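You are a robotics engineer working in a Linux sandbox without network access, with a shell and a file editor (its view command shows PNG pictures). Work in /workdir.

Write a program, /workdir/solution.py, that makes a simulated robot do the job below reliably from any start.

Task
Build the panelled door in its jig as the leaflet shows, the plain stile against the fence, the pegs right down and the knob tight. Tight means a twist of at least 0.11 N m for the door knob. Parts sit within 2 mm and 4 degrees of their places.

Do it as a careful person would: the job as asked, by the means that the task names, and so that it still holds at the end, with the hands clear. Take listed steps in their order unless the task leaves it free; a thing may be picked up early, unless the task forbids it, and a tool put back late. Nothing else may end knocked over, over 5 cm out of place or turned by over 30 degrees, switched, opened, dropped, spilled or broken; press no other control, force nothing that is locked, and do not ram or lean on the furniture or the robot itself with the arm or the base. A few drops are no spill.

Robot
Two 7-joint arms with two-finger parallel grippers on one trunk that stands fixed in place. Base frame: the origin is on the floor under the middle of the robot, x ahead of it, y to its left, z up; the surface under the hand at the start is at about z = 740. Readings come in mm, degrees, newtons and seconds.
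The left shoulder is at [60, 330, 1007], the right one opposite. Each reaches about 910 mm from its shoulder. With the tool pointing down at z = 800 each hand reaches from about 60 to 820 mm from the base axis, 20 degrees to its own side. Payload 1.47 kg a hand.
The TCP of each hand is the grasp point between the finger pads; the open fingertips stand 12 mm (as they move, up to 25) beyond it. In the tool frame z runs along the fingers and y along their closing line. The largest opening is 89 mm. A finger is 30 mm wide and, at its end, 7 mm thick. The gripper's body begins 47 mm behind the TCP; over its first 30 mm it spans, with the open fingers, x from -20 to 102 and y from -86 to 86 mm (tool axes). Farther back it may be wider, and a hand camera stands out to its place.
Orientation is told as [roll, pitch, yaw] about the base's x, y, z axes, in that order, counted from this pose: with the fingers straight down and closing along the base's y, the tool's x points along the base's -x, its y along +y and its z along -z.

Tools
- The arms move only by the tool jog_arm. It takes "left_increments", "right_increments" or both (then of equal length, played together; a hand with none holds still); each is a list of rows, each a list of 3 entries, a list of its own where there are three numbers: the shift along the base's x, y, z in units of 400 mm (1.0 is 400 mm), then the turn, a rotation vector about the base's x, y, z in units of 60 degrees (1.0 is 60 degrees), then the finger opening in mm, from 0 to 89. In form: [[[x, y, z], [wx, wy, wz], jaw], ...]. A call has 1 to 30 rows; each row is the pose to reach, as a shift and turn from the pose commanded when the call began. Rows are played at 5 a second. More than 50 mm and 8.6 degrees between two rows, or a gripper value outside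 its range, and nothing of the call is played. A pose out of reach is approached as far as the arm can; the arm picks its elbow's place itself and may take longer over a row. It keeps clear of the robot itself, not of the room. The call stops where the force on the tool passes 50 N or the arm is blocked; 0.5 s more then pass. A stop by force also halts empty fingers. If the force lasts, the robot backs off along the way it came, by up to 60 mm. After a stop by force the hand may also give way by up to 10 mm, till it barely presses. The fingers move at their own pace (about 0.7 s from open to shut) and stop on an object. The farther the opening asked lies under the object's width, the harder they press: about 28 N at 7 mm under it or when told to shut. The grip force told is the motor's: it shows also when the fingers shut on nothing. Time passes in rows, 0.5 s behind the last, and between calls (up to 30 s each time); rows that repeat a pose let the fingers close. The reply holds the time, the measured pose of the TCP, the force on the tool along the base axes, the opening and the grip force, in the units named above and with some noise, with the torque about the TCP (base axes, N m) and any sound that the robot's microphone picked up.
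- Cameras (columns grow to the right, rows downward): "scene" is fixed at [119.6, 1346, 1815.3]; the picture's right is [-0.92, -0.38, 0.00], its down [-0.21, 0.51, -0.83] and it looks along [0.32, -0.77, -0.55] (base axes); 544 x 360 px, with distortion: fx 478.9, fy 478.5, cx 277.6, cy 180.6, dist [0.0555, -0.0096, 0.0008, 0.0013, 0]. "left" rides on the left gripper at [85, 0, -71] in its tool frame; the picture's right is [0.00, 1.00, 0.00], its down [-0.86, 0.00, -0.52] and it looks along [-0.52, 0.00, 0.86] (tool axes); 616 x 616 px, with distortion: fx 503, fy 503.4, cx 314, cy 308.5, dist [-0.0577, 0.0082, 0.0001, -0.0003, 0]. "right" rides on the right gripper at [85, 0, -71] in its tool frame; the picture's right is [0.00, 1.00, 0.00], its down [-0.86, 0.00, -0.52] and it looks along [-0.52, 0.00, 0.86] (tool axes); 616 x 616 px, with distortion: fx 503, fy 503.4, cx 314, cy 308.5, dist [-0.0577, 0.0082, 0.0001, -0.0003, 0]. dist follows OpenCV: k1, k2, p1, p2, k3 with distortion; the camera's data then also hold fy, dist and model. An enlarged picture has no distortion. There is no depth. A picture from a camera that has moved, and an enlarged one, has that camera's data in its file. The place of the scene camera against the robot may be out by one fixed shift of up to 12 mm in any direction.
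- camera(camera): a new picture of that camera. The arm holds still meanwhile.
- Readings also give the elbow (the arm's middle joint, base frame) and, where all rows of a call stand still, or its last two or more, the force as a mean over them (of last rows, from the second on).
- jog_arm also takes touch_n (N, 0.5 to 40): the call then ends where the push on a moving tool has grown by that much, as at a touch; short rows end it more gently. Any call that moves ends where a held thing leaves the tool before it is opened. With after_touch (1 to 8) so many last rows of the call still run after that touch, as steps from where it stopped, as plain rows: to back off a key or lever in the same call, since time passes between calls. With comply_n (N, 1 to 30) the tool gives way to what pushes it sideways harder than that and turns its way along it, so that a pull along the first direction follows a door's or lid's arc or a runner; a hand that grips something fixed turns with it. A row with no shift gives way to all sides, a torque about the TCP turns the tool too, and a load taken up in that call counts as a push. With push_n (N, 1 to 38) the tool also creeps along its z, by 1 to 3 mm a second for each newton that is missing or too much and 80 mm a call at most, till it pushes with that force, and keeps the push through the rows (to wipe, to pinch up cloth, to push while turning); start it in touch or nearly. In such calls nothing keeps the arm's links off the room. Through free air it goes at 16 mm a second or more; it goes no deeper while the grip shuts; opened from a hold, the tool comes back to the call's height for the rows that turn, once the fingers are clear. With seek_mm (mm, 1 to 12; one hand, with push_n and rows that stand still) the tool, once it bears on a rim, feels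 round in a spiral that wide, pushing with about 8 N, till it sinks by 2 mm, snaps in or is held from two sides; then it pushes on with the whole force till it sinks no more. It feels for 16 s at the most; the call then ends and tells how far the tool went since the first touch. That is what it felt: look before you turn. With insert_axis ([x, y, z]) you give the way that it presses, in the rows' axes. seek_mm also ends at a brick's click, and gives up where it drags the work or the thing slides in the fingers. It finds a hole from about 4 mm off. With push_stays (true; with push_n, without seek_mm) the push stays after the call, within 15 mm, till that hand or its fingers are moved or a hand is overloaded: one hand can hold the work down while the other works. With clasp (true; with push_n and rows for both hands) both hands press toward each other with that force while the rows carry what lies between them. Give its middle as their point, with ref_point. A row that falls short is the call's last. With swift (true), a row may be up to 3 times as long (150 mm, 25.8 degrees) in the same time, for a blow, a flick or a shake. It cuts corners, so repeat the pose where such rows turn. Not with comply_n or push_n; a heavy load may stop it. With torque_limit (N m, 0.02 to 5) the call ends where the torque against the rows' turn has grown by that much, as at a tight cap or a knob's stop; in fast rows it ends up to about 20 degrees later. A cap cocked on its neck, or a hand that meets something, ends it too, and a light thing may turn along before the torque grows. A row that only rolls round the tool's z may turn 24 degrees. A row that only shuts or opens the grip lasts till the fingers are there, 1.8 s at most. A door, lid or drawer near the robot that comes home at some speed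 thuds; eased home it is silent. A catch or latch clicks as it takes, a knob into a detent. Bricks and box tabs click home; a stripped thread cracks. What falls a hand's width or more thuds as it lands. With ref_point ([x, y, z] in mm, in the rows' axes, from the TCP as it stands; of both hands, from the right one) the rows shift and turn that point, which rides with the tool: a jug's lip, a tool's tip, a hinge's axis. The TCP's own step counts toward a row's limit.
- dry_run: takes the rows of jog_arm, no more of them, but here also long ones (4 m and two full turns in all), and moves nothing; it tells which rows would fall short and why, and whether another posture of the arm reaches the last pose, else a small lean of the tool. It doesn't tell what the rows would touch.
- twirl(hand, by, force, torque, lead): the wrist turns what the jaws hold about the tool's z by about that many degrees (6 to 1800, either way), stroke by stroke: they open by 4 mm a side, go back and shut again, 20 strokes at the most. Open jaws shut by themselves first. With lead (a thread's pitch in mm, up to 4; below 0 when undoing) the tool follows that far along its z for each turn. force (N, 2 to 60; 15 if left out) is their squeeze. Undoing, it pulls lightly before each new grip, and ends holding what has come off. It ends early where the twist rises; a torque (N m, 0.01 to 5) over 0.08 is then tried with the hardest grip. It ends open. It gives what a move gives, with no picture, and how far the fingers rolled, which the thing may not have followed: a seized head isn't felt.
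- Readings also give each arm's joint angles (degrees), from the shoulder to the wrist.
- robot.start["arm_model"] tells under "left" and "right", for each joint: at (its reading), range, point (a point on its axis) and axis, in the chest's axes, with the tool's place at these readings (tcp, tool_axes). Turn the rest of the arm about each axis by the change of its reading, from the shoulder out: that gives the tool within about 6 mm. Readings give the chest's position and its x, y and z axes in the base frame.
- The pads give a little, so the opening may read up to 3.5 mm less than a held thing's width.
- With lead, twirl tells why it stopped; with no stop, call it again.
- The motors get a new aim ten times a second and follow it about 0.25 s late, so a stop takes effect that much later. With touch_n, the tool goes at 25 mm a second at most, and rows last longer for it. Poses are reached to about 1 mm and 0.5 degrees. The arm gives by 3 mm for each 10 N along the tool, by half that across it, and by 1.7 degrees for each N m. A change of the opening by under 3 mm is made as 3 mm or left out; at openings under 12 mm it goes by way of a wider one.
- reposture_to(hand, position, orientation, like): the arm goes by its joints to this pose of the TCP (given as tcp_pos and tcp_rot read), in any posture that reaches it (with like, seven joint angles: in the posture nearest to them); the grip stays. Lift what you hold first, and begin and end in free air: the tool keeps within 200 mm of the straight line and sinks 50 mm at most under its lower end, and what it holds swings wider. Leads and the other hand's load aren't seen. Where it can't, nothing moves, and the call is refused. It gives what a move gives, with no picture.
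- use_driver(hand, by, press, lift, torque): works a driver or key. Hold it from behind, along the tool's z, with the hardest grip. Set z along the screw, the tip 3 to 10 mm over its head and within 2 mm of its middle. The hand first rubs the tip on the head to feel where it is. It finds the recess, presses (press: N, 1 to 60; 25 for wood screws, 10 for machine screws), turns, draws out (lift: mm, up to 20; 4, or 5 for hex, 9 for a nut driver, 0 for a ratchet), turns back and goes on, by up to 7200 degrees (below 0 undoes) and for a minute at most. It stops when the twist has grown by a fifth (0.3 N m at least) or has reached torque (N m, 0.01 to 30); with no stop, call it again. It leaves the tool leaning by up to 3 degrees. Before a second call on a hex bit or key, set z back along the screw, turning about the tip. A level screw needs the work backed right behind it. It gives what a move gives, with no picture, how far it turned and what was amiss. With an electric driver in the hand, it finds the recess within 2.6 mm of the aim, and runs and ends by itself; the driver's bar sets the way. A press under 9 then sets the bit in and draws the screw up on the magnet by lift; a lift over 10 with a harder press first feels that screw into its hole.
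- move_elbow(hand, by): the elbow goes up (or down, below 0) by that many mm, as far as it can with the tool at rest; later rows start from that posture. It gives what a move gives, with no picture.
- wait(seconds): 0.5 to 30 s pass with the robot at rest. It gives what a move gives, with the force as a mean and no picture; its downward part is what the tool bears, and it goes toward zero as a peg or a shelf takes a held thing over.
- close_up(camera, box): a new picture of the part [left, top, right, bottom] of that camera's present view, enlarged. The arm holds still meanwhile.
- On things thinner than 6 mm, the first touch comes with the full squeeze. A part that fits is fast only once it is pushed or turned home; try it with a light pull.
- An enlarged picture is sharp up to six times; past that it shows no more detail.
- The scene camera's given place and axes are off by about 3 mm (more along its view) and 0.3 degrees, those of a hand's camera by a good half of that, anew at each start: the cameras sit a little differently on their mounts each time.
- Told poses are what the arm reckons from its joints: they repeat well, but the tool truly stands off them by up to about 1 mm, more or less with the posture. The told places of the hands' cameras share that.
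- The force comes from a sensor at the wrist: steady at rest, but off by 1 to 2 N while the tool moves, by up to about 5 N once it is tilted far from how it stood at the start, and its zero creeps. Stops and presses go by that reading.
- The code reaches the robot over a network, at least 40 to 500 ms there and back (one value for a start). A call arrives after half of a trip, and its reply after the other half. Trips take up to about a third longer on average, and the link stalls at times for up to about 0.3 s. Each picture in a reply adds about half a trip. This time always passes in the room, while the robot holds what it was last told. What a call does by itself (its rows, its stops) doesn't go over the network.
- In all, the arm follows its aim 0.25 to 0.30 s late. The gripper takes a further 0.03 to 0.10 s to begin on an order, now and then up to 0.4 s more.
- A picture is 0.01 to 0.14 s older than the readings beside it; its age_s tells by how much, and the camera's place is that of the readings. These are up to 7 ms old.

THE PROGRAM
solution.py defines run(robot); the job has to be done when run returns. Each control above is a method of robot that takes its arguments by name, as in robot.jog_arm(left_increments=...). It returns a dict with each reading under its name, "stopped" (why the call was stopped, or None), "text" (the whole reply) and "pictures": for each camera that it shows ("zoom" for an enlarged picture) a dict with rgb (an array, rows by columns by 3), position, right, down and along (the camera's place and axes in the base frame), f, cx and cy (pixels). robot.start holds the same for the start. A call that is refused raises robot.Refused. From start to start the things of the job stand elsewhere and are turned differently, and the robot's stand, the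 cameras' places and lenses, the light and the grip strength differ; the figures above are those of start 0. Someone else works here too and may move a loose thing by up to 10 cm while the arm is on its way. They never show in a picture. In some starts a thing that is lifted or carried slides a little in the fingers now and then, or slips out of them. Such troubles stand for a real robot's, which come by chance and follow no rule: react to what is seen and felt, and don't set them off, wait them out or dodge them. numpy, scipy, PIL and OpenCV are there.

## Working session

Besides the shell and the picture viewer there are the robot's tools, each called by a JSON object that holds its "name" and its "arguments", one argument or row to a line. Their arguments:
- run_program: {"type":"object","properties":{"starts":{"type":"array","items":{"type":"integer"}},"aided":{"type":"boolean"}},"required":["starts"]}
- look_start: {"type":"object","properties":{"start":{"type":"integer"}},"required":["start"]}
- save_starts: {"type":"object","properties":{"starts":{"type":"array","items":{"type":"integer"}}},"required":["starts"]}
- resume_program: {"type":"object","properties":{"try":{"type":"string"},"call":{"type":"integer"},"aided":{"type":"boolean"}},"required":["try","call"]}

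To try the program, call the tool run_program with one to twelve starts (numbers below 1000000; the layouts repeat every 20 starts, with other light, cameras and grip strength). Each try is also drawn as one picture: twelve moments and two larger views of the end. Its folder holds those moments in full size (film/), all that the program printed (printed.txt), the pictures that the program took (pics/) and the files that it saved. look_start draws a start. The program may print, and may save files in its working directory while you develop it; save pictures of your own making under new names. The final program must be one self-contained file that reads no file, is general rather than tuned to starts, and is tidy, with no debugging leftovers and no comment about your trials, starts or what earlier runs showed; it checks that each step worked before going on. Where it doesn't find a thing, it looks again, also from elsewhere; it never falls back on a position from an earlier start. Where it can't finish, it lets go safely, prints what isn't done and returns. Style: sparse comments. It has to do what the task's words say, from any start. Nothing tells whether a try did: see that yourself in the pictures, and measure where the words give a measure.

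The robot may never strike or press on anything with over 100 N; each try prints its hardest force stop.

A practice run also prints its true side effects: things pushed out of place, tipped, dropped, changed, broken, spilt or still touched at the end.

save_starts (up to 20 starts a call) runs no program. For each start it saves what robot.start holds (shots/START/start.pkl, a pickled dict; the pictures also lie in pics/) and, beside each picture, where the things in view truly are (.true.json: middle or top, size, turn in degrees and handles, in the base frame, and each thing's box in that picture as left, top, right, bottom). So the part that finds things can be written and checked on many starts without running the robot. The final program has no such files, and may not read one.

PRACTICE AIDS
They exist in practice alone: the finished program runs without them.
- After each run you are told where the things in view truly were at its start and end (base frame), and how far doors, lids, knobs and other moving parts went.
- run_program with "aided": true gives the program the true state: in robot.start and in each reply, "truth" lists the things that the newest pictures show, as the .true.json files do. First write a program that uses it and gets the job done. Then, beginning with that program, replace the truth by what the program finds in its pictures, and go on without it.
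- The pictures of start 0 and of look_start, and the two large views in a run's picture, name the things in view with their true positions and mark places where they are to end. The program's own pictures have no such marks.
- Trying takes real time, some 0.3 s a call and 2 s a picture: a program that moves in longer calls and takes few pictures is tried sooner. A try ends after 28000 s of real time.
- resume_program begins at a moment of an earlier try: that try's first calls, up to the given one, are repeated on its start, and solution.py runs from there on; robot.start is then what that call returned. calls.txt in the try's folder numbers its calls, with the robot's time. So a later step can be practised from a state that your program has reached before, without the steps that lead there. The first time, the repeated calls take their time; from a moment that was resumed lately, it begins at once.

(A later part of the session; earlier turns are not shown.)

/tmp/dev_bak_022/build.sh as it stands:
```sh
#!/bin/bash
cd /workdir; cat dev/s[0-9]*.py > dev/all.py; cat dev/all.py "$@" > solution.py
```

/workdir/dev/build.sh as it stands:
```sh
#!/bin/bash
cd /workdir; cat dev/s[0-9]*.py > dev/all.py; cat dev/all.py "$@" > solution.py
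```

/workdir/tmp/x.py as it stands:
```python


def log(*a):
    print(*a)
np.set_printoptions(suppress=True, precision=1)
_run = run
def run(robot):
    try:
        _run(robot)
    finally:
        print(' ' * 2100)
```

```bash
cd /workdir; cat dev/s4_bench.py
```

```text
# ---------------------------------------------------------------- looking, travelling and handling

WIDTH = {'plain stile': 36, 'knob stile': 36, 'rail': 40, 'muntin': 32, 'panel': 58, 'peg': 10, 'knob': 30}
HOVER = 55.0

# A grip is the hand's pose in the thing's frame, the width between the pads and the opening to come down with.
Grip = namedtuple('Grip', 'pose width opening cost')
Plan = namedtuple('Plan', 'cost hand thing grip goal')


def tips_at(point, R, gap):
    """The hand pose, turned as R, that has the middle of the fingertips' ends at this point."""
    return Pose(point + tip_depth(gap) * R[:, 2], R)


def flat_grips(thing):
    width, reach = WIDTH[thing.kind], int(thing.shape.boxes[0, 0, 1] - 25) // 16 * 16
    levels = (2, 5, 7.5) if thing.kind == 'panel' else (2.5, 6.5, 10.5, 14)
    for along, yaw, pitch, level in itertools.product(range(-reach, reach + 1, 16), (0, 180), (0, 10, -10, 20, -20), levels):
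        pose = tips_at(vec(along, 0, level + 16 * abs(np.sin(np.radians(pitch)))), turn(yaw, pitch), width)
        yield pose, width, (along / 55) ** 2 + abs(pitch) / 10 + (level / 7) ** 2


def standing_grips(thing):
    width = WIDTH[thing.kind]
    for yaw, pitch, level in itertools.product(range(0, 360, 15), (0, 12, -12), (25, 30) if thing.kind == 'peg' else (13, 16)):
        yield tips_at(vec(0, 0, level), turn(yaw, pitch), width), width, abs(pitch) / 4 + level / 5


def lying_grips(thing):
    """A hand that leans to take it can then lean the other way to stand it up."""
    peg = thing.kind == 'peg'
    level = thing.pose.inv() * Pose(thing.pose(20 * UP), turn(thing.pose.yaw, thing.pose.tilt - 90 if peg else 0))
    ways = [(yaw, 0) for yaw in range(0, 360, 90 if peg else 15)]
    ways += itertools.product((0, 180), (35, -35, 45, -45, 55, -55))
    ways += itertools.product((90, 270), (25, -25))
    dips = (3.4, 2, 0.5) if peg else (11, 7, 4)
    for (yaw, lean), aside, dip in itertools.product(ways, (0, 6, -6, 12, -12) if peg else (0, 6, -6), dips):
        R, width = turn(yaw, lean), 40 if peg and yaw % 180 else WIDTH[thing.kind]
        tips = turn(yaw) @ vec(aside + 3 * np.sign(lean), 0, -dip) - 16 * np.sign(lean) * R[:, 0]
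        yield level * tips_at(tips, R, width), width, abs(lean) / 30 + abs(aside) / 8 + 1.5 * dips.index(dip) + (yaw % 180 > 0)


def grips(thing):
    """The ways to take a thing, the best first."""
    ways = (lying_grips if thing.lying else standing_grips if thing.round else flat_grips)(thing)
    return sorted((Grip(pose, width, width + play, cost + price) for pose, width, cost in ways for play, price in ((12, 0), (6, 1))),
                  key=lambda grip: grip.cost)


def upright(kind, spot):
    """The poses of a part that stands the right way up at this spot."""
    poses = [spot * flat(0, 0, 0, yaw) for yaw in range(0, 360, 30 if kind in ('peg', 'knob') else 180)]
    return poses + [pose * Pose((0, 0, 40), turn(0, 180)) for pose in poses if kind == 'peg']


def laid_down(kind, spot, leans):
    """The poses of a peg or the knob that lies at this spot."""
    return [settle(Thing(kind, Pose()).moved(spot.p, turn(yaw, lean)), []).pose
            for yaw in range(0, 360, 30) for lean in leans]


class Bench:
    """What lies where, and the two hands that work on it."""

    def __init__(self, robot):
        self.robot = robot
        self.hands = [Hand(robot, 'left'), Hand(robot, 'right')]
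        self.things, self.jig, self.last_seen = [], None, None
        self.surveys = self.misses = 0

    def others(self, *these):
        return [thing for thing in self.things if thing not in these]

    def loose(self, *kinds):
        return [thing for thing in self.things if thing.kind in (kinds or PARTS) and not thing.built]

    def count(self, kind):
        return sum(thing.part == kind for thing in self.things)

    def missing(self, sort=Shape):
        return [kind for kind, count in PARTS.items() if self.count(kind) < count and isinstance(SHAPES[kind], sort)]

    # Travelling

    def clear_height(self, hand, pose, jaw):
        """The pose, raised if need be till the hand and its load pass over everything on the bench."""
        top = max([TABLE + 45] + [t.pose(corners(np.c_[t.shape.low, t.shape.high]))[:, 2].max()
                                  for t in self.others(hand.held) if t.kind != 'leaflet'])
        under = min(lowest(pose, hand_boxes(gap)) for gap in (jaw, hand.jaw)) - 8
        if hand.held:
            under = min(under, lowest(pose * hand.grip.inv(), hand.held.shape.boxes))
        return pose.raised(max(0, top + 10 - under))

    def passes(self, hand, poses, jaw):
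        tall = Solids([t for t in self.things if t.kind == 'leaflet'])
        boxes = hand_boxes(max(jaw, hand.jaw))
        return all(tall.clearance(pose, boxes) > 6 and
                   (not hand.held or tall.clearance(pose * hand.grip.inv(), hand.held.shape.boxes) > 6) for pose in poses)

    def way(self, hand, goal, jaw):
        """Rows that lead up, across and down to goal, round the leaflet."""
        up, over = (self.clear_height(hand, pose, jaw) for pose in (hand.aim, goal))
        for back_up, back_over in sorted(itertools.product((0, 70, 150, 240), repeat=2), key=sum):
            vias = [pose.shifted(-back * unit((pose.p - hand.shoulder * (1, 0.5, 0)) * (1, 0.3, 0)))
                    for pose, back in ((up, back_up), (over, back_over)) if back]
            across = hand.route(up, vias + [over], 30.0 if hand.held else 45.0)
            if self.passes(hand, across[1:-1], jaw) and hand.can_follow(across):
                rise = hand.between(hand.aim, up, 20.0) if up.p[2] > hand.aim.p[2] + 1 else []
                down = hand.between(over, goal, 20.0) if over.p[2] > goal.p[2] + 1 else []
                return [(pose, hand.jaw) for pose in rise] + [(pose, jaw) for pose in across + down + [goal]]
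        return []

    def go(self, hand, goal, jaw):
        """Whether the hand got there. If it is stopped, it goes back a little along the way it came."""
        rows = self.way(hand, goal, jaw)
        stopped = hand.play(rows) if rows else 'no way'
        self.check_load(hand)
        log('go', hand.side, stopped, goal, hand.joints)
        if rows and stopped:
            here = np.argmin([np.linalg.norm(pose.p - hand.pose.p) + np.linalg.norm(rotvec(pose.R.T @ hand.pose.R)) for pose, _ in rows])
            hand.line(rows[max(here - 1, 0)][0], step=15.0)
        return not stopped

    def park(self, hand):
        """Takes the hand out to its side, and gives the arm a posture with room to every side."""
        home = flat(400, 480 * hand.sign, TABLE + 300, 150 * hand.sign)
        arrived = self.go(hand, home, OPEN)
        if not arrived:
            hand.line(hand.aim.at_height(max(hand.aim.p[2], TABLE + 200)))
        if not arrived or hand.cramped():
            hand.reposture(home)
        if np.linalg.norm(hand.pose.p - home.p) > 20:
            raise Trouble('the %s arm cannot get out of the way' % hand.side)
        hand.parked = True

    def travel(self, hand, goal, jaw=None):
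        jaw = hand.jaw if jaw is None else jaw
        other = self.hands[1 - self.hands.index(hand)]
        if not other.parked and (goal.p[1] * hand.sign < 260 or other.pose.p[1] * other.sign < 150):
            self.park(other)
        if hand.cramped() and not hand.held and not hand.parked:
            self.park(hand)
        arrived = self.go(hand, goal, jaw)
        # The parking place may be off the bench, so no load is taken there.
        if not arrived and not hand.held:
            self.park(hand)
            arrived = self.go(hand, goal, jaw)
        if not arrived:
            raise Trouble('the %s arm cannot get there' % hand.side)

    def check_load(self, hand):
        if hand.held and (hand.squeeze < 5 or abs(hand.gap - hand.width) > 5):
            thing, hand.held = hand.held, None
            thing.pose = Pose(hand.pose.p, thing.pose.R)
            self.lose(thing, 'is no longer between the fingers')

    def lose(self, thing, how):
        if not thing.built:
            self.things.remove(thing)
            self.last_seen = thing.pose.p
        raise Trouble('the %s %s' % (thing.kind, how))

    # Looking

    def look_at(self, points, least, avoid=None):
        """A picture of the points from as nearly overhead as is easy, and from elsewhere than the view to avoid."""
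        points = np.asarray(points, float)
        centre = (points.min(0) + points.max(0)) / 2
        solids, boxes, options = Solids(self.things), hand_boxes(OPEN), []
        for hand, yaw, slant, distance in itertools.product(self.hands, range(0, 360, 30), (0, 10, 22), least * vec(1, 1.2, 1.45, 1.8)):
            pose = eye_pose(centre, yaw, slant + 5, distance, 6)
            cost = (hand.strain(pose) + slant / 14 + distance / 90 + 25 * (1 - in_picture(pose, points))
                    + abs(hand.stretch(pose)[1] - hand.stretch(hand.aim)[1]) / 250
                    + np.linalg.norm(pose.p - hand.aim.p) / 600)
            if avoid is not None:
                cost += max(0, 110 - np.linalg.norm((pose(LENS) - avoid.eye)[:2])) / 15
            options.append((cost, len(options), hand, pose))
        for cost, _, hand, pose in sorted(options):
            if np.isfinite(cost) and solids.clearance(pose, boxes) > 15:
                self.travel(hand, pose, OPEN)
                return hand.look()
        raise Trouble('there is no way to look at that place')

    def look_down(self, x, y, far):
        hand = self.hands[0 if y >= 0 else 1]
        poses = [eye_pose(vec(x - short, y, TABLE), yaw, slant, distance) for short in (0, 70, 140)
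                 for distance in (far, 440) for slant in (0, 10, 20, 30) for yaw in (180, 90 * hand.sign)]
        self.travel(hand, min(poses, key=lambda pose: hand.strain(pose) + poses.index(pose) / 3), OPEN)
        return hand.look()

    def survey(self):
        """Goes over the whole bench, row by row, till everything is found; each time from other places."""
        views = [] if self.surveys else [hand.first_views[0] for hand in self.hands]
        middle = (self.jig.pose.p[1] if self.jig else 0) + (0, 0, 60, -60)[self.surveys % 4]
        far = (540, 540, 420, 470)[self.surveys % 4]
        self.surveys += 1
        for x in (570, 400, 720):
            views += [self.look_down(x, middle + y, far) for y in (480, 160, -480, -160)]
            for kind, finder in (('jig', find_jig), ('leaflet', find_leaflet)):
                self.things += [] if self.count(kind) else filter(None, [finder(views)])
            self.jig = next((thing for thing in self.things if thing.kind == 'jig'), None)
            if self.jig:
                self.take_in(views, fallen=self.surveys > 1)
                if self.count('leaflet') and not self.missing():
                    return
        if self.jig:
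            self.note([thing for thing in find_flat(views, self.missing(Flat), self.things, 30, piled=True) if thing.fit > 0.6])

    def take_in(self, views, fallen=True):
        """Brings what is known up to date with these views."""
        for thing in self.loose():
            view = best_view(views, thing)
            if share_in_view(view, thing, self.others(thing)) > 0.9:
                seen = refine(thing, view, self.things)
                if seen.fit > 0.5:
                    thing.pose = seen.pose
                else:
                    log('gone', thing, '%.2f' % seen.fit)
                    self.things.remove(thing)
                    self.last_seen = thing.pose.p
        flats, turned = self.missing(Flat), self.missing(Turned)
        if flats:
            found = find_flat(views, flats + ['rack'] * (not self.count('rack')), self.things)
            found += find_at_fence(views, self.jig, self.things) if 'plain stile' in flats else []
            self.note(found + (find_on_edge(views, flats, self.things) if fallen else []))
        if turned:
            self.note(find_turned(views, turned, self.things))

    def note(self, found):
        for thing in sorted(found, key=lambda one: -one.fit):
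            if self.count(thing.part) < PARTS.get(thing.part, thing.fit > 0.7):
                self.things.append(thing)
                log('found', thing, '%.2f' % thing.fit)

    def search(self):
        """Looks for what is missing: from two sides around the place where it was lost, then everywhere."""
        near, self.last_seen = self.last_seen, None
        if near is not None and self.missing():
            around = near * (1, 1, 0) + [(x, y, TABLE + 15) for x in (-130, 0, 130) for y in (-130, 0, 130)]
            views = [self.look_at(around, 330)]
            self.take_in(views + [self.look_at(around, 330, avoid=views[0])])
        if self.missing():
            self.survey()

    # Handling

    def cost_at(self, hand, pose, grip, solids):
        """How awkward it is to come down on a thing that lies at pose."""
        at = pose * grip.pose
        cost = hand.strain(at, at.raised(HOVER)) if at.tilt < 62 else np.inf
        if np.isfinite(cost):
            boxes = hand_boxes(grip.opening)
            if lowest(at, BODY) < TABLE + 12 or lowest(at, boxes) < TABLE + 1.2:
                return np.inf
            room = solids.clearance(at, boxes)
            if room < 1.2 or min(solids.clearance(at.raised(dz), boxes) for dz in (20, HOVER)) < 1.2:
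                return np.inf
            cost += max(0, 8 - solids.clearance(at.raised(6), boxes)) / 3 + max(0, 2 - room) + (at.tilt / 45) ** 2
        return cost

    def plan(self, thing, goals):
        """The easiest way to take the thing to one of the goals."""
        solids = Solids(self.others(thing))
        best = Plan(np.inf, None, thing, None, None)
        for grip in grips(thing):
            if grip.cost >= best.cost:
                break
            for hand in self.hands:
                first = grip.cost + self.cost_at(hand, thing.pose, grip, solids)
                roll = hand.stretch(thing.pose * grip.pose)[1]
                for goal in goals if first < best.cost else ():
                    cost = first + abs(hand.stretch(goal * grip.pose)[1] - roll) / 250
                    if cost < best.cost:
                        cost += self.cost_at(hand, goal, grip, solids)
                        if cost < best.cost:
                            best = Plan(cost, hand, thing, grip, goal)
        return best

    def free_spots(self, thing, near, on_board=False):
        """Level places with room to spare for the thing, the nearest to that point first."""
        others = self.others(thing)
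        solids = Solids([other for other in others if other is not self.jig])
        (x0, y0, _), (x1, y1, _) = thing.shape.low - 20, thing.shape.high + 20
        ground = np.array(list(itertools.product(np.linspace(x0, x1, 24), np.linspace(y0, y1, 6), [0])))
        # What is round may roll, so it is kept well away from the bench's edge.
        spots = self.jig.pose([(x, y, 0) for x in range(-182 if thing.round else -222, 0, 20) for y in range(-480, 481, 20)])
        for spot, yaw in itertools.product(sorted(spots, key=lambda spot: np.linalg.norm(spot[:2] - near[:2])), (0, 90)):
            pose = flat(*spot, self.jig.pose.yaw + yaw)
            heights = support(others, pose(ground))
            pose = pose.at_height(heights[0])
            if (np.ptp(heights) < 1 and heights[0] < TABLE + 1 + BOARD * on_board
                    and self.jig.pose.local(pose(ground))[:, 0].min() > -280
                    and solids.clearance(pose, thing.shape.boxes) > (35 if thing.round else 18)):
                yield pose

    def pass_on(self, thing, goals=()):
        """Puts the thing where it can be taken to one of the goals, or at least out in the open."""
        log('pass on', thing)
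        if self.plan(thing, [thing.pose]).hand:
            nears = [thing.pose.p, vec(self.jig.pose.p[0] - 222, 0)] + [goal.p for goal in goals[:1]]
            spots = [spot for near in nears for spot in
                     itertools.islice(self.free_spots(thing, near, bool(goals) and not thing.round), 0, 21, 7)]
            if thing.kind == 'knob' and thing.pose.tilt > 150:
                plan = self.turn_over(thing, spots)
            else:
                plan = self.best_stage(thing, [upright(thing.kind, spot) for spot in spots], lambda pose: goals)
                if thing.lying and not plan:
                    leans = [90 if thing.kind == 'peg' else KNOB_LEAN]
                    plan = self.best_stage(thing, [laid_down(thing.kind, spot, leans) for spot in spots],
                                           lambda pose: upright(thing.kind, flat(*pose.p[:2], TABLE)))
            if plan:
                return self.carry(plan)
        return self.drag(thing, self.way_out(thing))

    def best_stage(self, thing, choices, onward):
        """The plan to one of the lists of poses from which the way to the onward poses is easiest, or None."""
        start, options = thing.pose, []
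        for plan in [self.plan(thing, poses) for poses in choices]:
            if plan.hand:
                thing.pose, after = plan.goal, onward(plan.goal)
                cost = plan.cost + np.linalg.norm(plan.goal.p - start.p) / 100
                options.append((cost + min(self.plan(thing, after).cost if after else 0, 30), len(options), plan))
        thing.pose = start
        return min(options)[2] if options else None

    def turn_over(self, knob, spots):
        """A plan that lays the upturned knob on its side or, failing that, moves it to where there is more room."""
        start = knob.pose
        for leans, yaws, places in (([KNOB_LEAN, 90], range(0, 360, 30), spots), ([180], [0], spots[::-1])):
            # It is round, so the hand may lean from any side.
            for spot, yaw in itertools.product(places, yaws):
                knob.pose = start * flat(0, 0, 0, yaw)
                plan = self.plan(knob, laid_down('knob', spot, leans))
                if plan.hand:
                    return plan
        return None

    def way_out(self, thing):
        """The shift that leads the thing away from what hems it in, and into easy reach."""
        walls = Solids(self.others(thing), above=thing.pose(thing.shape.skin)[:, 2].min() + 2.5)
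        now = self.jig.pose.local(thing.middle)
        options = []
        for heading, length in itertools.product(range(0, 360, 30), (15, 30, 50, 80)):
            shift = length * turn(thing.pose.yaw + heading)[:, 0]
            rooms = [walls.clearance(thing.pose.shifted(f * shift), thing.shape.boxes) for f in np.linspace(0, 1, 6)]
            x, y, _ = self.jig.pose.local(thing.middle + shift)
            if min(rooms) > min(rooms[0], 0) - 2 and min(now[0], -230) <= x <= max(now[0], 55) and abs(y) <= max(abs(now[1]), 480):
                options.append((length / 15 - min(rooms[-1], 22) + max(x + 60, 0) / 5, *shift))
        if not options:
            raise Trouble('there is no way to take the %s' % thing.kind)
        return vec(*min(options)[1:])

    def drag(self, thing, shift):
        """Presses shut fingers on a thing that leaves them no room to grip, and draws it along."""
        top = vec(*thing.middle[:2], thing.middle[2] + WIDTH[thing.kind] / 2) if thing.round else thing.pose(vec(0, 0, thing.shape.high[2]))
        solids, options = Solids(self.others(thing)), []
        for hand, yaw in itertools.product(self.hands, range(0, 360, 30)):
            at = tips_at(top, turn(thing.pose.yaw + yaw), 0)
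            if solids.clearance(at, hand_boxes(0)) > 0.5 or not thing.round and solids.clearance(at.raised(3), hand_boxes(0)) > 0.5:
                options.append((hand.strain(at, at.shifted(shift)) + abs(np.sin(np.radians(yaw))), len(options), hand, at))
        cost, _, hand, at = min(options, default=(np.inf, 0, None, None))
        if not np.isfinite(cost):
            raise Trouble('there is no way to reach the %s' % thing.kind)
        self.travel(hand, at.raised(20), 0)
        touched = hand.line(at.raised(-6), step=3.0, touch_n=3.0)
        if touched:
            hand.line(hand.aim.shifted(shift), step=5.0, push_n=4.0 if thing.round or thing.kind in ON_EDGE else 12.0)
        log('drag', thing, shift, touched and touched[:10], hand.pose.p - at.p, hand.force)
        hand.line(hand.aim.at_height(at.p[2] + 25), step=5.0)
        self.lose(thing, 'has been drawn aside')

    def topple(self, thing):
        """Rolls a part that has come to stand on its edge back onto its face, with any stud upward."""
        view = self.look_at(thing.pose(thing.shape.face), 200)
        seen = refine(thing, view, self.things)
        log('topple', thing, seen, '%.2f' % seen.fit)
        if seen.fit < 0.6:
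            self.lose(thing, 'is not where it was')
        thing.pose = seen.pose
        walls, across = Solids(self.others(thing), above=thing.pose.p[2] + 2.5), thing.pose.R[:, 1]

        def merit(side):
            stud = refine(Thing('stud', thing.pose * Pose((0, -9 * side, 18), turn(roll=90 * side))), view)
            room = walls.clearance(thing.pose.shifted(27 * side * across), thing.shape.boxes)
            log('  side', side, '%.2f %.1f' % (stud.fit, room))
            return stud.fit if thing.part == 'knob stile' else room

        self.drag(thing, 28 * max((1, -1), key=merit) * across)

    def carry(self, plan):
        self.take(plan)
        self.set_down(plan.hand, plan.goal, plan.grip.opening)

    def take(self, plan, along=()):
        """Comes down on the thing and grips it. What the closer look corrects goes for the things along, too."""
        hand, thing, grip = plan.hand, plan.thing, plan.grip
        self.misses += 1
        if self.misses > 3 and thing.pose.tilt > 2:
            self.misses = 0
            self.drag(thing, self.way_out(thing))
        self.travel(hand, (thing.pose * grip.pose).raised(HOVER), OPEN)
        view = hand.look()
        seen = refine(thing, view, self.things)
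        if seen.fit < 0.82 and thing.round:
            seen = max([seen] + find_again(view, thing, self.others(thing)), key=lambda one: one.fit - 0.05 * (one is not seen))
        elif seen.fit < 0.7 and thing.pose.p[2] > TABLE + BOARD + 2:
            seen = max(seen, refine(thing, view, self.things, 2 * LEANING), key=lambda one: one.fit)
        shift, swing = seen.middle - thing.middle, np.linalg.norm(rotvec(seen.pose.R @ thing.pose.R.T))
        log('take', thing, hand.side, 'fit %.2f' % seen.fit, shift, grip.pose, grip.opening, '%.1f' % plan.cost)
        if seen.fit < 0.5:
            self.lose(thing, 'is not where it was')
        thing.pose = seen.pose
        if np.linalg.norm(shift) > (5 if along else 7) or swing > 12:
            raise Trouble('the %s has moved' % thing.kind)
        for other in along:
            other.pose = other.pose.shifted(shift * (1, 1, 0))
        at = thing.pose * grip.pose
        hand.line(at.raised(38), jaw=grip.opening, hold=2)
        if hand.line(at.raised(-3 * thing.lying), step=5.0, touch_n=4.0) and hand.pose.p[2] > at.p[2] + 1.5:
            log('came down', hand.pose, at)
            self.lose(thing, 'was in the way of the fingers')
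        hand.line(hand.aim, jaw=max(grip.width - 10, 0))
        hand.held, hand.width = thing, grip.width
        self.check_load(hand)
        self.misses = 0
        # The fingers have centred it between them.
        seat, planned = hand.pose.inv() * thing.pose, grip.pose.inv()
        hand.grip = Pose((seat.p[0], planned.p[1], seat.p[2]), planned.R).inv()

    def release(self, hand, opening):
        thing, hand.held = hand.held, None
        thing.pose = hand.pose * hand.grip.inv()
        hand.line(hand.aim, jaw=opening, hold=1)

    def set_down(self, hand, goal, opening):
        """Lowers what the hand holds till it is borne, and lets go."""
        thing, at = hand.held, goal * hand.grip
        self.travel(hand, at.raised(12))
        stopped = hand.line(at.raised(-4), step=2.5, touch_n=3.5)
        self.check_load(hand)
        log('set', hand.held.kind, stopped and stopped[:12], np.round(hand.pose.p - at.p, 1), hand.force)
        self.release(hand, opening)
        thing.pose = goal.shifted((hand.pose.p - at.p) * (1, 1, 0))
        if thing.kind == 'peg' and goal.tilt > 170:
            thing.pose = flat(*thing.middle - 20 * UP)

    def put_aside(self, hand):
        """Sets what the hand holds down on a free spot, if it can."""
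        thing, solids = hand.held, Solids(self.others(hand.held))
        grip = Grip(hand.grip, hand.width, hand.width + 10, 0)
        goals = [goal for spot in itertools.islice(self.free_spots(thing, hand.pose.p), 0, 42, 7) for goal in upright(thing.kind, spot)]
        costs = [self.cost_at(hand, goal, grip, solids) + np.linalg.norm(rotvec(goal.R @ grip.pose.R @ hand.pose.R.T)) / 100 for goal in goals]
        if goals and np.isfinite(min(costs)):
            try:
                self.set_down(hand, goals[np.argmin(costs)], grip.opening)
            except Trouble as why:
                print('The %s could not be put aside: %s.' % (thing.kind, why))

    def let_go(self):
        """Lowers whatever is still held right where it is, and lifts the hands."""
        for hand in self.hands:
            if hand.held:
                thing = hand.held
                hand.line(hand.aim.at_height(TABLE + 20), step=5.0, touch_n=4.0)
                self.release(hand, hand.width + 10)
                self.things.remove(thing)
                self.last_seen = thing.pose.p
            elif hand.jaw < hand.gap - 3:
                hand.line(hand.aim, jaw=hand.gap + 6)
            if not hand.parked:
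                hand.line(self.clear_height(hand, hand.aim, hand.jaw), step=15.0)
```

```bash
cd /workdir; cat dev/s5_door.py
```

```text
# ---------------------------------------------------------------- the door

# In the leaflet's order: the kind of part and its place (x, y, yaw) in the jig. A flat part is set down
# at x = start, slid in the fingers up to x = held_to, and pushed from there.
Step = namedtuple('Step', 'kind x y yaw start held_to', defaults=(0, None, None))
PLAIN_STILE = Step('plain stile', -18, 0, -90, -62, -56)
RAILS = [Step('rail', -98, 110, 0, -131, -98), Step('rail', -98, -110, 180, -131, -98)]
INFILL = [Step('panel', -59, 0, 90, -222, -160), Step('muntin', -98, 0, 90, -210, -150), Step('panel', -137, 0, 90, -222, -167)]
KNOB_STILE = Step('knob stile', -178, 0, 90, -212, -207)
FRAME = [PLAIN_STILE, *RAILS, *INFILL, KNOB_STILE]
PEGS = [Step('peg', x, y) for x in (-23, -173) for y in (-109, 109)]
KNOB = Step('knob', -180, 0)
SQUARING = Step('squaring up', 0, 0)
STEPS = [*FRAME, *PEGS, KNOB, SQUARING]

# How far above its seat a peg or the knob stands on the rim.
RIM = {'peg': 18.0, 'knob': 12.0}
PITCH, TIGHT = 1.0, 0.2
AROUND = [radius * turn(angle + 30 * ring)[:, 0] for ring, radius in enumerate((0, 1, 1.75, 2.1))
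          for angle in range(0, 360 if radius else 1, 60)]


class Door(Bench):

    def __init__(self, robot):
        super().__init__(robot)
        self.done, self.tries, self.pushes = {}, Counter(), Counter()

    def errors(self, part, step):
        """How far the part lies ahead of its place, to the left of it, and turned from it."""
        local = self.jig.pose.inv() * part.pose
        return local.p[0] - step.x, local.p[1] - step.y, wrap(local.yaw - step.yaw, 180 if step in INFILL else 360)

    def in_lane(self, part, step):
        ahead, aside, askew = self.errors(part, step)
        return (step.start - step.x - 110 < ahead < 3 and abs(aside) < 7 and abs(askew) < 4
                and part.pose.tilt < 1 and abs(part.pose.p[2] - TABLE - BOARD) < 2 and self.jig.pose.local(part.pose.p)[0] > -235)

    def is_home(self, part, step, slack=0.0):
        ahead, aside, askew = self.errors(part, step)
        # The panels and the muntin go aside with the rails, and come back with them.
        return (self.in_lane(part, step) and ahead > -1.0 - slack and abs(askew) < 1.5 + slack
                and (abs(aside) < 3 + slack or step in INFILL))

    def fixed(self):
        return [self.jig, *self.done.values()]

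    def look_at_jig(self):
        """Measures the jig and the parts on it in one picture."""
        view = self.look_at(self.jig.pose([(x, y, 12) for x in (15, -100, -190, -235) for y in (-140, 0, 140)
                                           if x > -200 or not y]), 280)
        seen = refine(self.jig, view, self.things)
        if seen.fit < 0.4:
            raise Trouble('the jig is not to be seen')
        move = flat(*seen.pose.p, seen.pose.yaw) * flat(*self.jig.pose.p, self.jig.pose.yaw).inv()
        for thing in self.things:
            if thing is self.jig or self.on_jig(thing):
                thing.pose = move * thing.pose
        for step, part in list(self.done.items()):
            if step in FRAME and step not in INFILL and len(outline(view, part, self.others(part), False)[0]) > 25:
                seen = refine(part, view, self.things, spans=(3, 1.6, 1, 1))
                log('   built', seen.kind, np.array(self.errors(seen, step)), '%.2f' % seen.fit)
                part.pose = seen.pose if seen.fit > 0.4 else part.pose
                covered = any(later in self.done and later.kind != step.kind for later in STEPS[STEPS.index(step):])
                if not covered and (seen.fit < 0.25 or not self.is_home(part, step, 0.7 if step is KNOB_STILE else 3)):
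                    self.done.pop(step).built = False
        self.take_in([view])

    def on_jig(self, thing):
        x, y, _ = self.jig.pose.local(thing.pose(thing.shape.face)).T
        return ((-248 < x) & (x < 22) & (np.abs(y) < 155)).any()

    def fetch(self, kind, goals):
        """A plan that takes one of the loose parts to a goal; or, having put one where such a plan begins, None."""
        parts = self.loose(kind)
        parts = [part for part in parts if self.on_jig(part) or not part.round and part.pose.p[2] > TABLE + 1] or parts
        plans = [plan for plan in (self.plan(part, goals) for part in parts if not part.lying) if plan.hand]
        if plans:
            return min(plans, key=lambda plan: plan.cost)
        parts.sort(key=lambda part: np.linalg.norm(part.pose.p - goals[0].p) - 300 * bool(self.plan(part, [part.pose]).hand))
        self.pass_on(parts[0], goals)
        return None

    # The frame

    def advance_part(self, step):
        part = next((part for part in self.loose(step.kind) if self.in_lane(part, step)), None)
        allowed = 1.8 if step is KNOB_STILE else 4.0
        splayed = [rail for rail in RAILS if INFILL[0] in self.done and abs(self.tenon(rail)) > abs(rail.y) + allowed]
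        if splayed and self.tries[step] % 3 == 1:
            self.close_in(splayed[0])
        elif part is None:
            goals = [self.jig.pose * flat(step.start, step.y, 0, step.yaw + half) for half in (0, 180)[:1 + (step in INFILL)]]
            plan = self.fetch(step.kind, goals)
            if plan:
                self.carry(plan)
        elif self.is_home(part, step, np.clip(0.25 * (self.pushes[step] - 2), 0, 0.7)):
            log('HOME', step.kind, np.array(self.errors(part, step)))
            part.built, self.done[step] = True, part
            return
        else:
            ahead, aside, askew = self.errors(part, step)
            side = self.lane(step) + (0, 0, 1.2, -1.2)[self.pushes[step] % 4] * (step is not PLAIN_STILE)
            log('lane', step.kind, np.array([ahead, aside, askew]), '%.1f' % side)
            crooked = abs(step.y + aside - side) > 0.8
            stuck = self.pushes[step] and ahead < -2.5
            if step in RAILS or stuck or step.x + ahead < step.held_to - 2 and (step in INFILL or crooked):
                self.slide(part, step, side)
            if step not in RAILS:
                self.push(part, step)
        self.look_at_jig()

    def tenon(self, rail):
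        """The y of the rail's free end."""
        return self.jig.pose.local(self.done[rail].pose(vec(-70 * np.sign(rail.y), 0, 0)))[1]

    def lane(self, step):
        """The y at which the part meets those that are already in."""
        if step is PLAIN_STILE or step in RAILS:
            return step.y
        ends = np.mean([self.tenon(rail) for rail in RAILS])
        return np.clip(0, ends - 0.4, ends + 0.4)

    def slide(self, part, step, side):
        """Grips the part where it lies and slides it toward the fence, feeling past corners that catch."""
        local = self.jig.pose.inv() * part.pose
        yaw = local.yaw - self.errors(part, step)[2]
        plan = self.plan(part, [part.pose])
        if not plan.hand:
            return self.drag(part, -20 * self.jig.pose.R[:, 0])
        hand = plan.hand
        self.take(plan, along=self.fixed())

        def at(x, y, slant=0.0):
            return self.jig.pose * flat(x, y - WIDTH[part.kind] / 2 * np.radians(slant), -0.5, yaw + slant) * hand.grip

        def reached():
            return self.jig.pose.local((hand.pose * hand.grip.inv()).p)[0]

        lane, end = side, step.held_to + (3 if step in RAILS else 0)
        if local.p[0] > step.held_to:
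            hand.line(at(step.held_to, local.p[1]), step=3.0, touch_n=25.0)
        hand.line(at(reached() - 2, side), step=2.0, touch_n=10.0)
        idle = hand.moment[2]
        for attempt in range(10):
            hand.line(at(end, side), step=3.0, touch_n=16.0 if step in RAILS else 8.0)
            self.check_load(hand)
            x = reached()
            if x > step.held_to - 2.5:
                break
            hand.line(at(x + 3.5, side), step=2.0)
            arm = hand.pose.p - (hand.pose * hand.grip.inv()).p
            twist = hand.moment[2] - idle + np.cross(arm, hand.force)[2] / 1000
            sideways = hand.force @ self.jig.pose.R[:, 1]
            log('  caught', '%.1f %.1f' % (x, reached()), hand.force, '%.2f' % twist)
            if reached() > x + 2.2:
                continue
            if step in INFILL and abs(twist) > 0.1:
                # The free end goes in ahead and makes room, so that the caught one clears its corner.
                slant = 3.0 * np.sign(twist)
                hand.line(at(x - 1.5, side, slant), step=2.0)
                side -= 0.9 * np.sign(twist)
                hand.line(at(x - 1.5, side, slant), step=2.0)
                hand.line(at(x + 4, side), step=2.0, touch_n=8.0)
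                log('  slanted', '%.1f' % reached(), hand.force)
            else:
                hand.line(at(x - 4, side), step=2.0)
                side = side + np.sign(sideways) if step in RAILS and abs(sideways) > 1.5 else lane + (1, -1, 2, -2)[attempt % 4]
                hand.line(at(x - 4, side), step=2.0)
        log('slid', part.kind, '%.1f' % reached(), hand.force)
        hand.line(Pose(hand.pose.p, hand.aim.R))
        self.release(hand, plan.grip.opening)
        local = self.jig.pose.inv() * part.pose
        part.pose = self.jig.pose * flat(*local.p[:2], 0, yaw)
        if local.p[0] < step.held_to - 3:
            raise Trouble('the %s does not slide in' % part.kind)
        return None

    def shove(self, part, place, beyond, force):
        """Pushes the part along the x of its place with both fingers, wide apart, so that it stays square.

        Returns how far short of the place it stopped."""
        half = WIDTH[part.kind] / 2
        rear = place.local(part.pose([(x, y, 0) for x in (-55, 55) for y in (-half, half)]))[:, 0].min()

        def behind(x, yaw, pitch):
            R = turn(0, -pitch) @ turn(yaw)
            return place * tips_at(vec(x, 0, 2) + 14.8 * (2 * abs(R[2, 0]) * UP - turn(0, -pitch)[:, 0]), R, OPEN)

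        solids, options = Solids(self.others(part)), []
        for hand, yaw, pitch in itertools.product(self.hands, (0, 180), (0, 8, 16)):
            first, last = behind(rear - 7, yaw, pitch), behind(beyond - half, yaw, pitch)
            room = min(solids.clearance(pose, hand_boxes(OPEN)) for pose in (first, behind(-half - 2, yaw, pitch), first.raised(30)))
            cost = hand.strain(first, last) + pitch / 6 + np.linalg.norm(first.p - hand.aim.p) / 800
            options.append((cost if room > 1.2 else np.inf, len(options), hand, first, last))
        cost, _, hand, first, last = min(options)
        if not np.isfinite(cost):
            raise Trouble('there is no way to push the %s' % part.kind)
        self.travel(hand, first.raised(24), OPEN)
        if hand.line(first, step=5.0, touch_n=4.0) and hand.pose.p[2] > first.p[2] + 2:
            self.lose(part, 'was in the way of the fingers')
        hand.line(last, step=4.0, touch_n=force)
        short = (last.p - hand.pose.p) @ place.R[:, 0] - beyond
        log('pushed', part.kind, hand.side, '%.1f' % short, hand.force)
        hand.line(Pose(hand.pose.p - 5 * place.R[:, 0], hand.aim.R), step=3.0)
        return max(short, 0)

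    def push(self, part, step):
        # The panels and the muntin have play in their grooves, so only the first of them is pushed to a stop.
        short = self.shove(part, self.jig.pose * flat(step.x, 0, 0), 9 * (step not in INFILL[1:]), min(14.0 + 4 * self.pushes[step], 26.0))
        self.pushes[step] += 1
        local = self.jig.pose.inv() * part.pose
        part.pose = self.jig.pose * flat(step.x - short, local.p[1], 0, local.yaw - self.errors(part, step)[2])

    def close_in(self, step):
        """Pushes a rail that has swung outward back to its place."""
        rail = self.done[step]
        self.shove(rail, self.jig.pose * flat(step.x, step.y, 0, -90 * np.sign(step.y)), 0, 6.0)
        rail.pose = self.jig.pose * flat(step.x + self.errors(rail, step)[0], step.y, 0, step.yaw)

    # Pegs and knob

    def seat(self, step):
        """The stile that takes this peg or the knob, and the point of it on which that comes to stand."""
        stile = self.done[PLAIN_STILE if step.x > -100 else KNOB_STILE]
        points = [STUD] if step is KNOB else [vec(x, y, 0) for x, y, _ in stile.shape.holes]
        return stile, min(points, key=lambda point: abs(self.jig.pose.local(stile.pose(point))[1] - step.y))

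    def bring(self, step):
        """Takes a peg or the knob over its seat. Returns the hand, and its pose for the thing right down."""
        stile, point = self.seat(step)
        goals = upright(step.kind, flat(*stile.pose(point)))[:12]
        plan = self.fetch(step.kind, goals)
        if not plan:
            return None, None
        hand, thing = plan.hand, plan.thing
        self.take(plan)
        self.travel(hand, (plan.goal * hand.grip).raised(RIM[step.kind] + 24))
        view = hand.look()
        thing.pose = hand.pose * hand.grip.inv()
        held = refine(thing, view, self.things, vec(0.7, FAST, 4, FAST, 3, FAST), frame=hand.pose.R)
        seen = refine(stile, view, self.things, SHIFT, spans=(3, 1.6, 1, 1))
        log('over', step.kind, 'stile', seen.pose.p - stile.pose.p, '%.2f' % seen.fit, 'held', hand.pose.R.T @ (held.pose.p - thing.pose.p), '%.1f %.2f' % (held.pose.tilt, held.fit))
        if held.fit > 0.4 and np.linalg.norm(held.pose.p - thing.pose.p) > 1.5:
            hand.grip = held.pose.inv() * hand.pose
        if seen.fit < 0.4:
            raise Trouble('the %s is not where it was' % stile.kind)
        seat = Thing('stud', Pose(seen.pose(point), seen.pose.R))
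        if step is KNOB:
            stud = refine(seat, view, (), vec(3, FAST, FAST, FAST, FAST, FAST), (3, 1.6, 1, 1), seen.pose.R)
            log('  stud', stud.pose.p - seat.pose.p, '%.2f' % stud.fit)
            seat = stud if stud.fit > 0.4 else seat
        return hand, Pose(seat.pose.p, plan.goal.R) * hand.grip

    def feel_in(self, hand, home):
        """Lowers the peg or knob into its seat and lets go. Where it meets the rim, it tries the places round about."""
        thing = hand.held
        rim, pitch = RIM[thing.kind], 2.2 if thing.kind == 'peg' else 1.1
        for offset in AROUND:
            aim = home.shifted(pitch * offset)
            hand.line(aim.raised(rim + 4), step=3.0, touch_n=4.0)
            hand.line(aim.raised(-3), step=2.5, touch_n=4.0)
            log('  feel', pitch * offset, hand.pose.p - home.p)
            if hand.pose.p[2] > home.p[2] + rim - 3:
                # A twist under light pressure lets a chamfer slide.
                foot = Pose(hand.pose.p - 3 * UP, aim.R) * hand.grip.inv()
                hand.play([(foot * flat(0, 0, 0, twist) * hand.grip, hand.jaw) for twist in (0, 6, 12, 18, 12, 6, 0)])
                hand.line(hand.aim.raised(3))
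                log('  twist', hand.pose.p - home.p)
                if hand.pose.p[2] < home.p[2] + rim - 1.8:
                    hand.line(aim.raised(-3), step=2.5, touch_n=4.0)
            self.check_load(hand)
            height = hand.pose.p[2] - home.p[2]
            if height < rim - 3:
                if thing.kind == 'knob' and height < THREAD - 3:
                    break
                self.release(hand, WIDTH[thing.kind] + 12)
                thing.pose = flat(*thing.pose.p)
                return thing
            hand.line(hand.aim.at_height(home.p[2] + max(height, rim) + 4))
        raise Trouble('the %s does not find its seat' % thing.kind)

    def press_on(self, hand, thing, force):
        """Presses on top of the thing with shut fingers, and so feels how high it stands."""
        top = tips_at(thing.pose(thing.shape.high * UP), hand.aim.R, 0)
        hand.line(top.raised(8), step=10.0)
        hand.line(hand.aim, jaw=0)
        touched = hand.line(top.raised(-22), step=2.5, touch_n=force)
        sunk = top.p[2] - hand.pose.p[2] + 3 * np.sin(np.radians(top.tilt))
        hand.line(hand.aim.raised(15))
        if not touched:
            self.lose(thing, 'is not under the fingers')
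        thing.pose = thing.pose.raised(-sunk)

    def insert(self, step):
        """Gets a peg or the knob into its seat. Returns it, and the open hand that is still about it."""
        stile, point = self.seat(step)
        for part in self.loose(step.kind):
            x, y, z = part.pose.p - stile.pose(point)
            if not part.lying and np.hypot(x, y) < 6 and z < RIM[step.kind] - 3:
                plan = self.plan(part, [part.pose])
                if not plan.hand:
                    raise Trouble('there is no way to reach the %s' % part.kind)
                self.take(plan)
                self.release(plan.hand, plan.grip.opening)
                return part, plan.hand
        hand, home = self.bring(step)
        return hand and self.feel_in(hand, home), hand

    def fit_peg(self, step):
        peg, hand = self.insert(step)
        for force in (8.0, 30.0) if peg else ():
            self.press_on(hand, peg, force)
            log('  pressed', '%.1f' % (peg.pose.p[2] - TABLE - BOARD))
            if -4 < peg.pose.p[2] - TABLE - BOARD < 1.5:
                peg.built, self.done[step] = True, peg
                return
        if peg:
            self.push(self.done[KNOB_STILE], KNOB_STILE)
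            raise Trouble('the peg does not go right down')

    def fit_knob(self, step):
        knob, hand = self.insert(step)
        if not knob:
            return
        stile, point = self.seat(step)
        axis = vec(*knob.pose.p[:2], stile.pose(point)[2])
        height, stopped = min(knob.pose.p[2] - axis[2], THREAD), None
        for _ in range(10):
            # The hand wanders as it twirls, so it is set back over the stud for each turn.
            hand.line(tips_at(axis + (12 + max(height, 0)) * UP, turn(hand.aim.yaw), WIDTH['knob']), step=4.0)
            rolled, stopped = hand.twirl(360, force=15, torque=TIGHT, lead=PITCH)
            height -= PITCH * rolled / 360
            log('  twirl', rolled, stopped, hand.pose.p - axis)
            if stopped:
                break
        knob.pose = flat(*axis + THREAD * UP)
        self.press_on(hand, knob, 5.0)
        log('  knob', '%.1f' % (knob.pose.p[2] - axis[2]))
        if 'torque' not in (stopped or '') or knob.pose.p[2] > axis[2] + 2.5:
            raise Trouble('the knob is not tight yet')
        knob.built, self.done[step] = True, knob

    def square_up(self, step):
        """Tightening the knob shifts the door, so it is nudged sideways by the knob and pushed home again."""
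        stile, knob = self.done[KNOB_STILE], self.done[KNOB]
        self.look_at_jig()
        ahead, aside, askew = self.errors(stile, KNOB_STILE)
        rails = np.mean([self.errors(self.done[rail], rail)[1] for rail in RAILS])
        log('square', np.array([ahead, aside, askew, rails]))
        if max(abs(aside), abs(rails), 2.3 * abs(askew) - ahead) < min(0.7 + 0.2 * self.tries[step], 1.8):
            self.done[step] = stile
            return
        aside = (aside + rails) / 2
        if abs(aside) > 0.5:
            knob.pose = flat(*stile.pose(STUD))
            options = [(hand, tips_at(knob.pose(12 * UP), turn(self.jig.pose.yaw + yaw), WIDTH['knob']))
                       for hand in self.hands for yaw in (0, 180)]
            hand, at = min(options, key=lambda pair: pair[0].strain(pair[1]) + np.linalg.norm(pair[0].aim.p - pair[1].p) / 500)
            self.travel(hand, at.raised(HOVER), OPEN)
            seen = refine(knob, hand.look(), self.things)
            log('  nudge', seen.pose.p - knob.pose.p, '%.2f' % seen.fit)
            at = at.shifted((seen.pose.p - knob.pose.p) * (seen.fit > 0.5) - (aside + 0.6 * np.sign(aside)) * self.jig.pose.R[:, 1])
            hand.line(at.raised(38), jaw=44, hold=2)
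            if not hand.line(at, step=5.0, touch_n=4.0):
                # The jaws stay wider than the knob, so that they cannot undo it.
                hand.line(at, jaw=WIDTH['knob'] + 1.2, hold=1)
                hand.line(at, jaw=44, hold=1)
        self.push(stile, KNOB_STILE)

    def undone(self):
        return [step for step in STEPS if step not in self.done]

    def work(self):
        """Takes the next step a stage further."""
        step = self.undone()[0]
        strays = [part for part in self.loose() if self.on_jig(part) and part.kind != step.kind
                  and not any(later.kind == part.kind and self.is_home(part, later, 2) for later in FRAME)]
        if self.loose(*ON_EDGE):
            self.topple(self.loose(*ON_EDGE)[0])
        elif step is SQUARING:
            self.square_up(step)
        elif not self.loose(step.kind):
            self.tries[step] += 3
            raise Trouble('no %s is to be seen' % step.kind)
        elif strays:
            self.pass_on(strays[0])
        else:
            (self.advance_part if step in FRAME else self.fit_peg if step in PEGS else self.fit_knob)(step)

    def build(self):
        trouble = None
        while self.undone():
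            step = self.undone()[0]
            self.tries[step] += 1
            if self.tries[step] > 18:
                raise GiveUp(trouble or 'the %s does not go in' % step.kind)
            try:
                for hand in self.hands:
                    if hand.held:
                        self.put_aside(hand)
                if trouble:
                    self.let_go()
                if step is not SQUARING and (self.last_seen is not None or not self.loose(step.kind)):
                    self.search()
                if trouble and self.jig and step is not SQUARING:
                    self.look_at_jig()
                trouble = None
                self.work()
            except Trouble as why:
                trouble = why
                print('Trying again: %s.' % why)


def run(robot):
    door = Door(robot)
    try:
        door.build()
        print('The door is built.')
    except (GiveUp, robot.Refused) as why:
        print('Not finished: %s. Not done: %s.' % (why, ', '.join(step.kind for step in door.undone())))
        door.let_go()
    for hand in door.hands:
        if not hand.parked:
            hand.line(hand.aim.at_height(max(hand.aim.p[2], TABLE + 260)))
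```

```bash
cd /workdir; dev/build.sh tmp/x.py; python -m py_compile solution.py && echo ok
```

```text
ok
```

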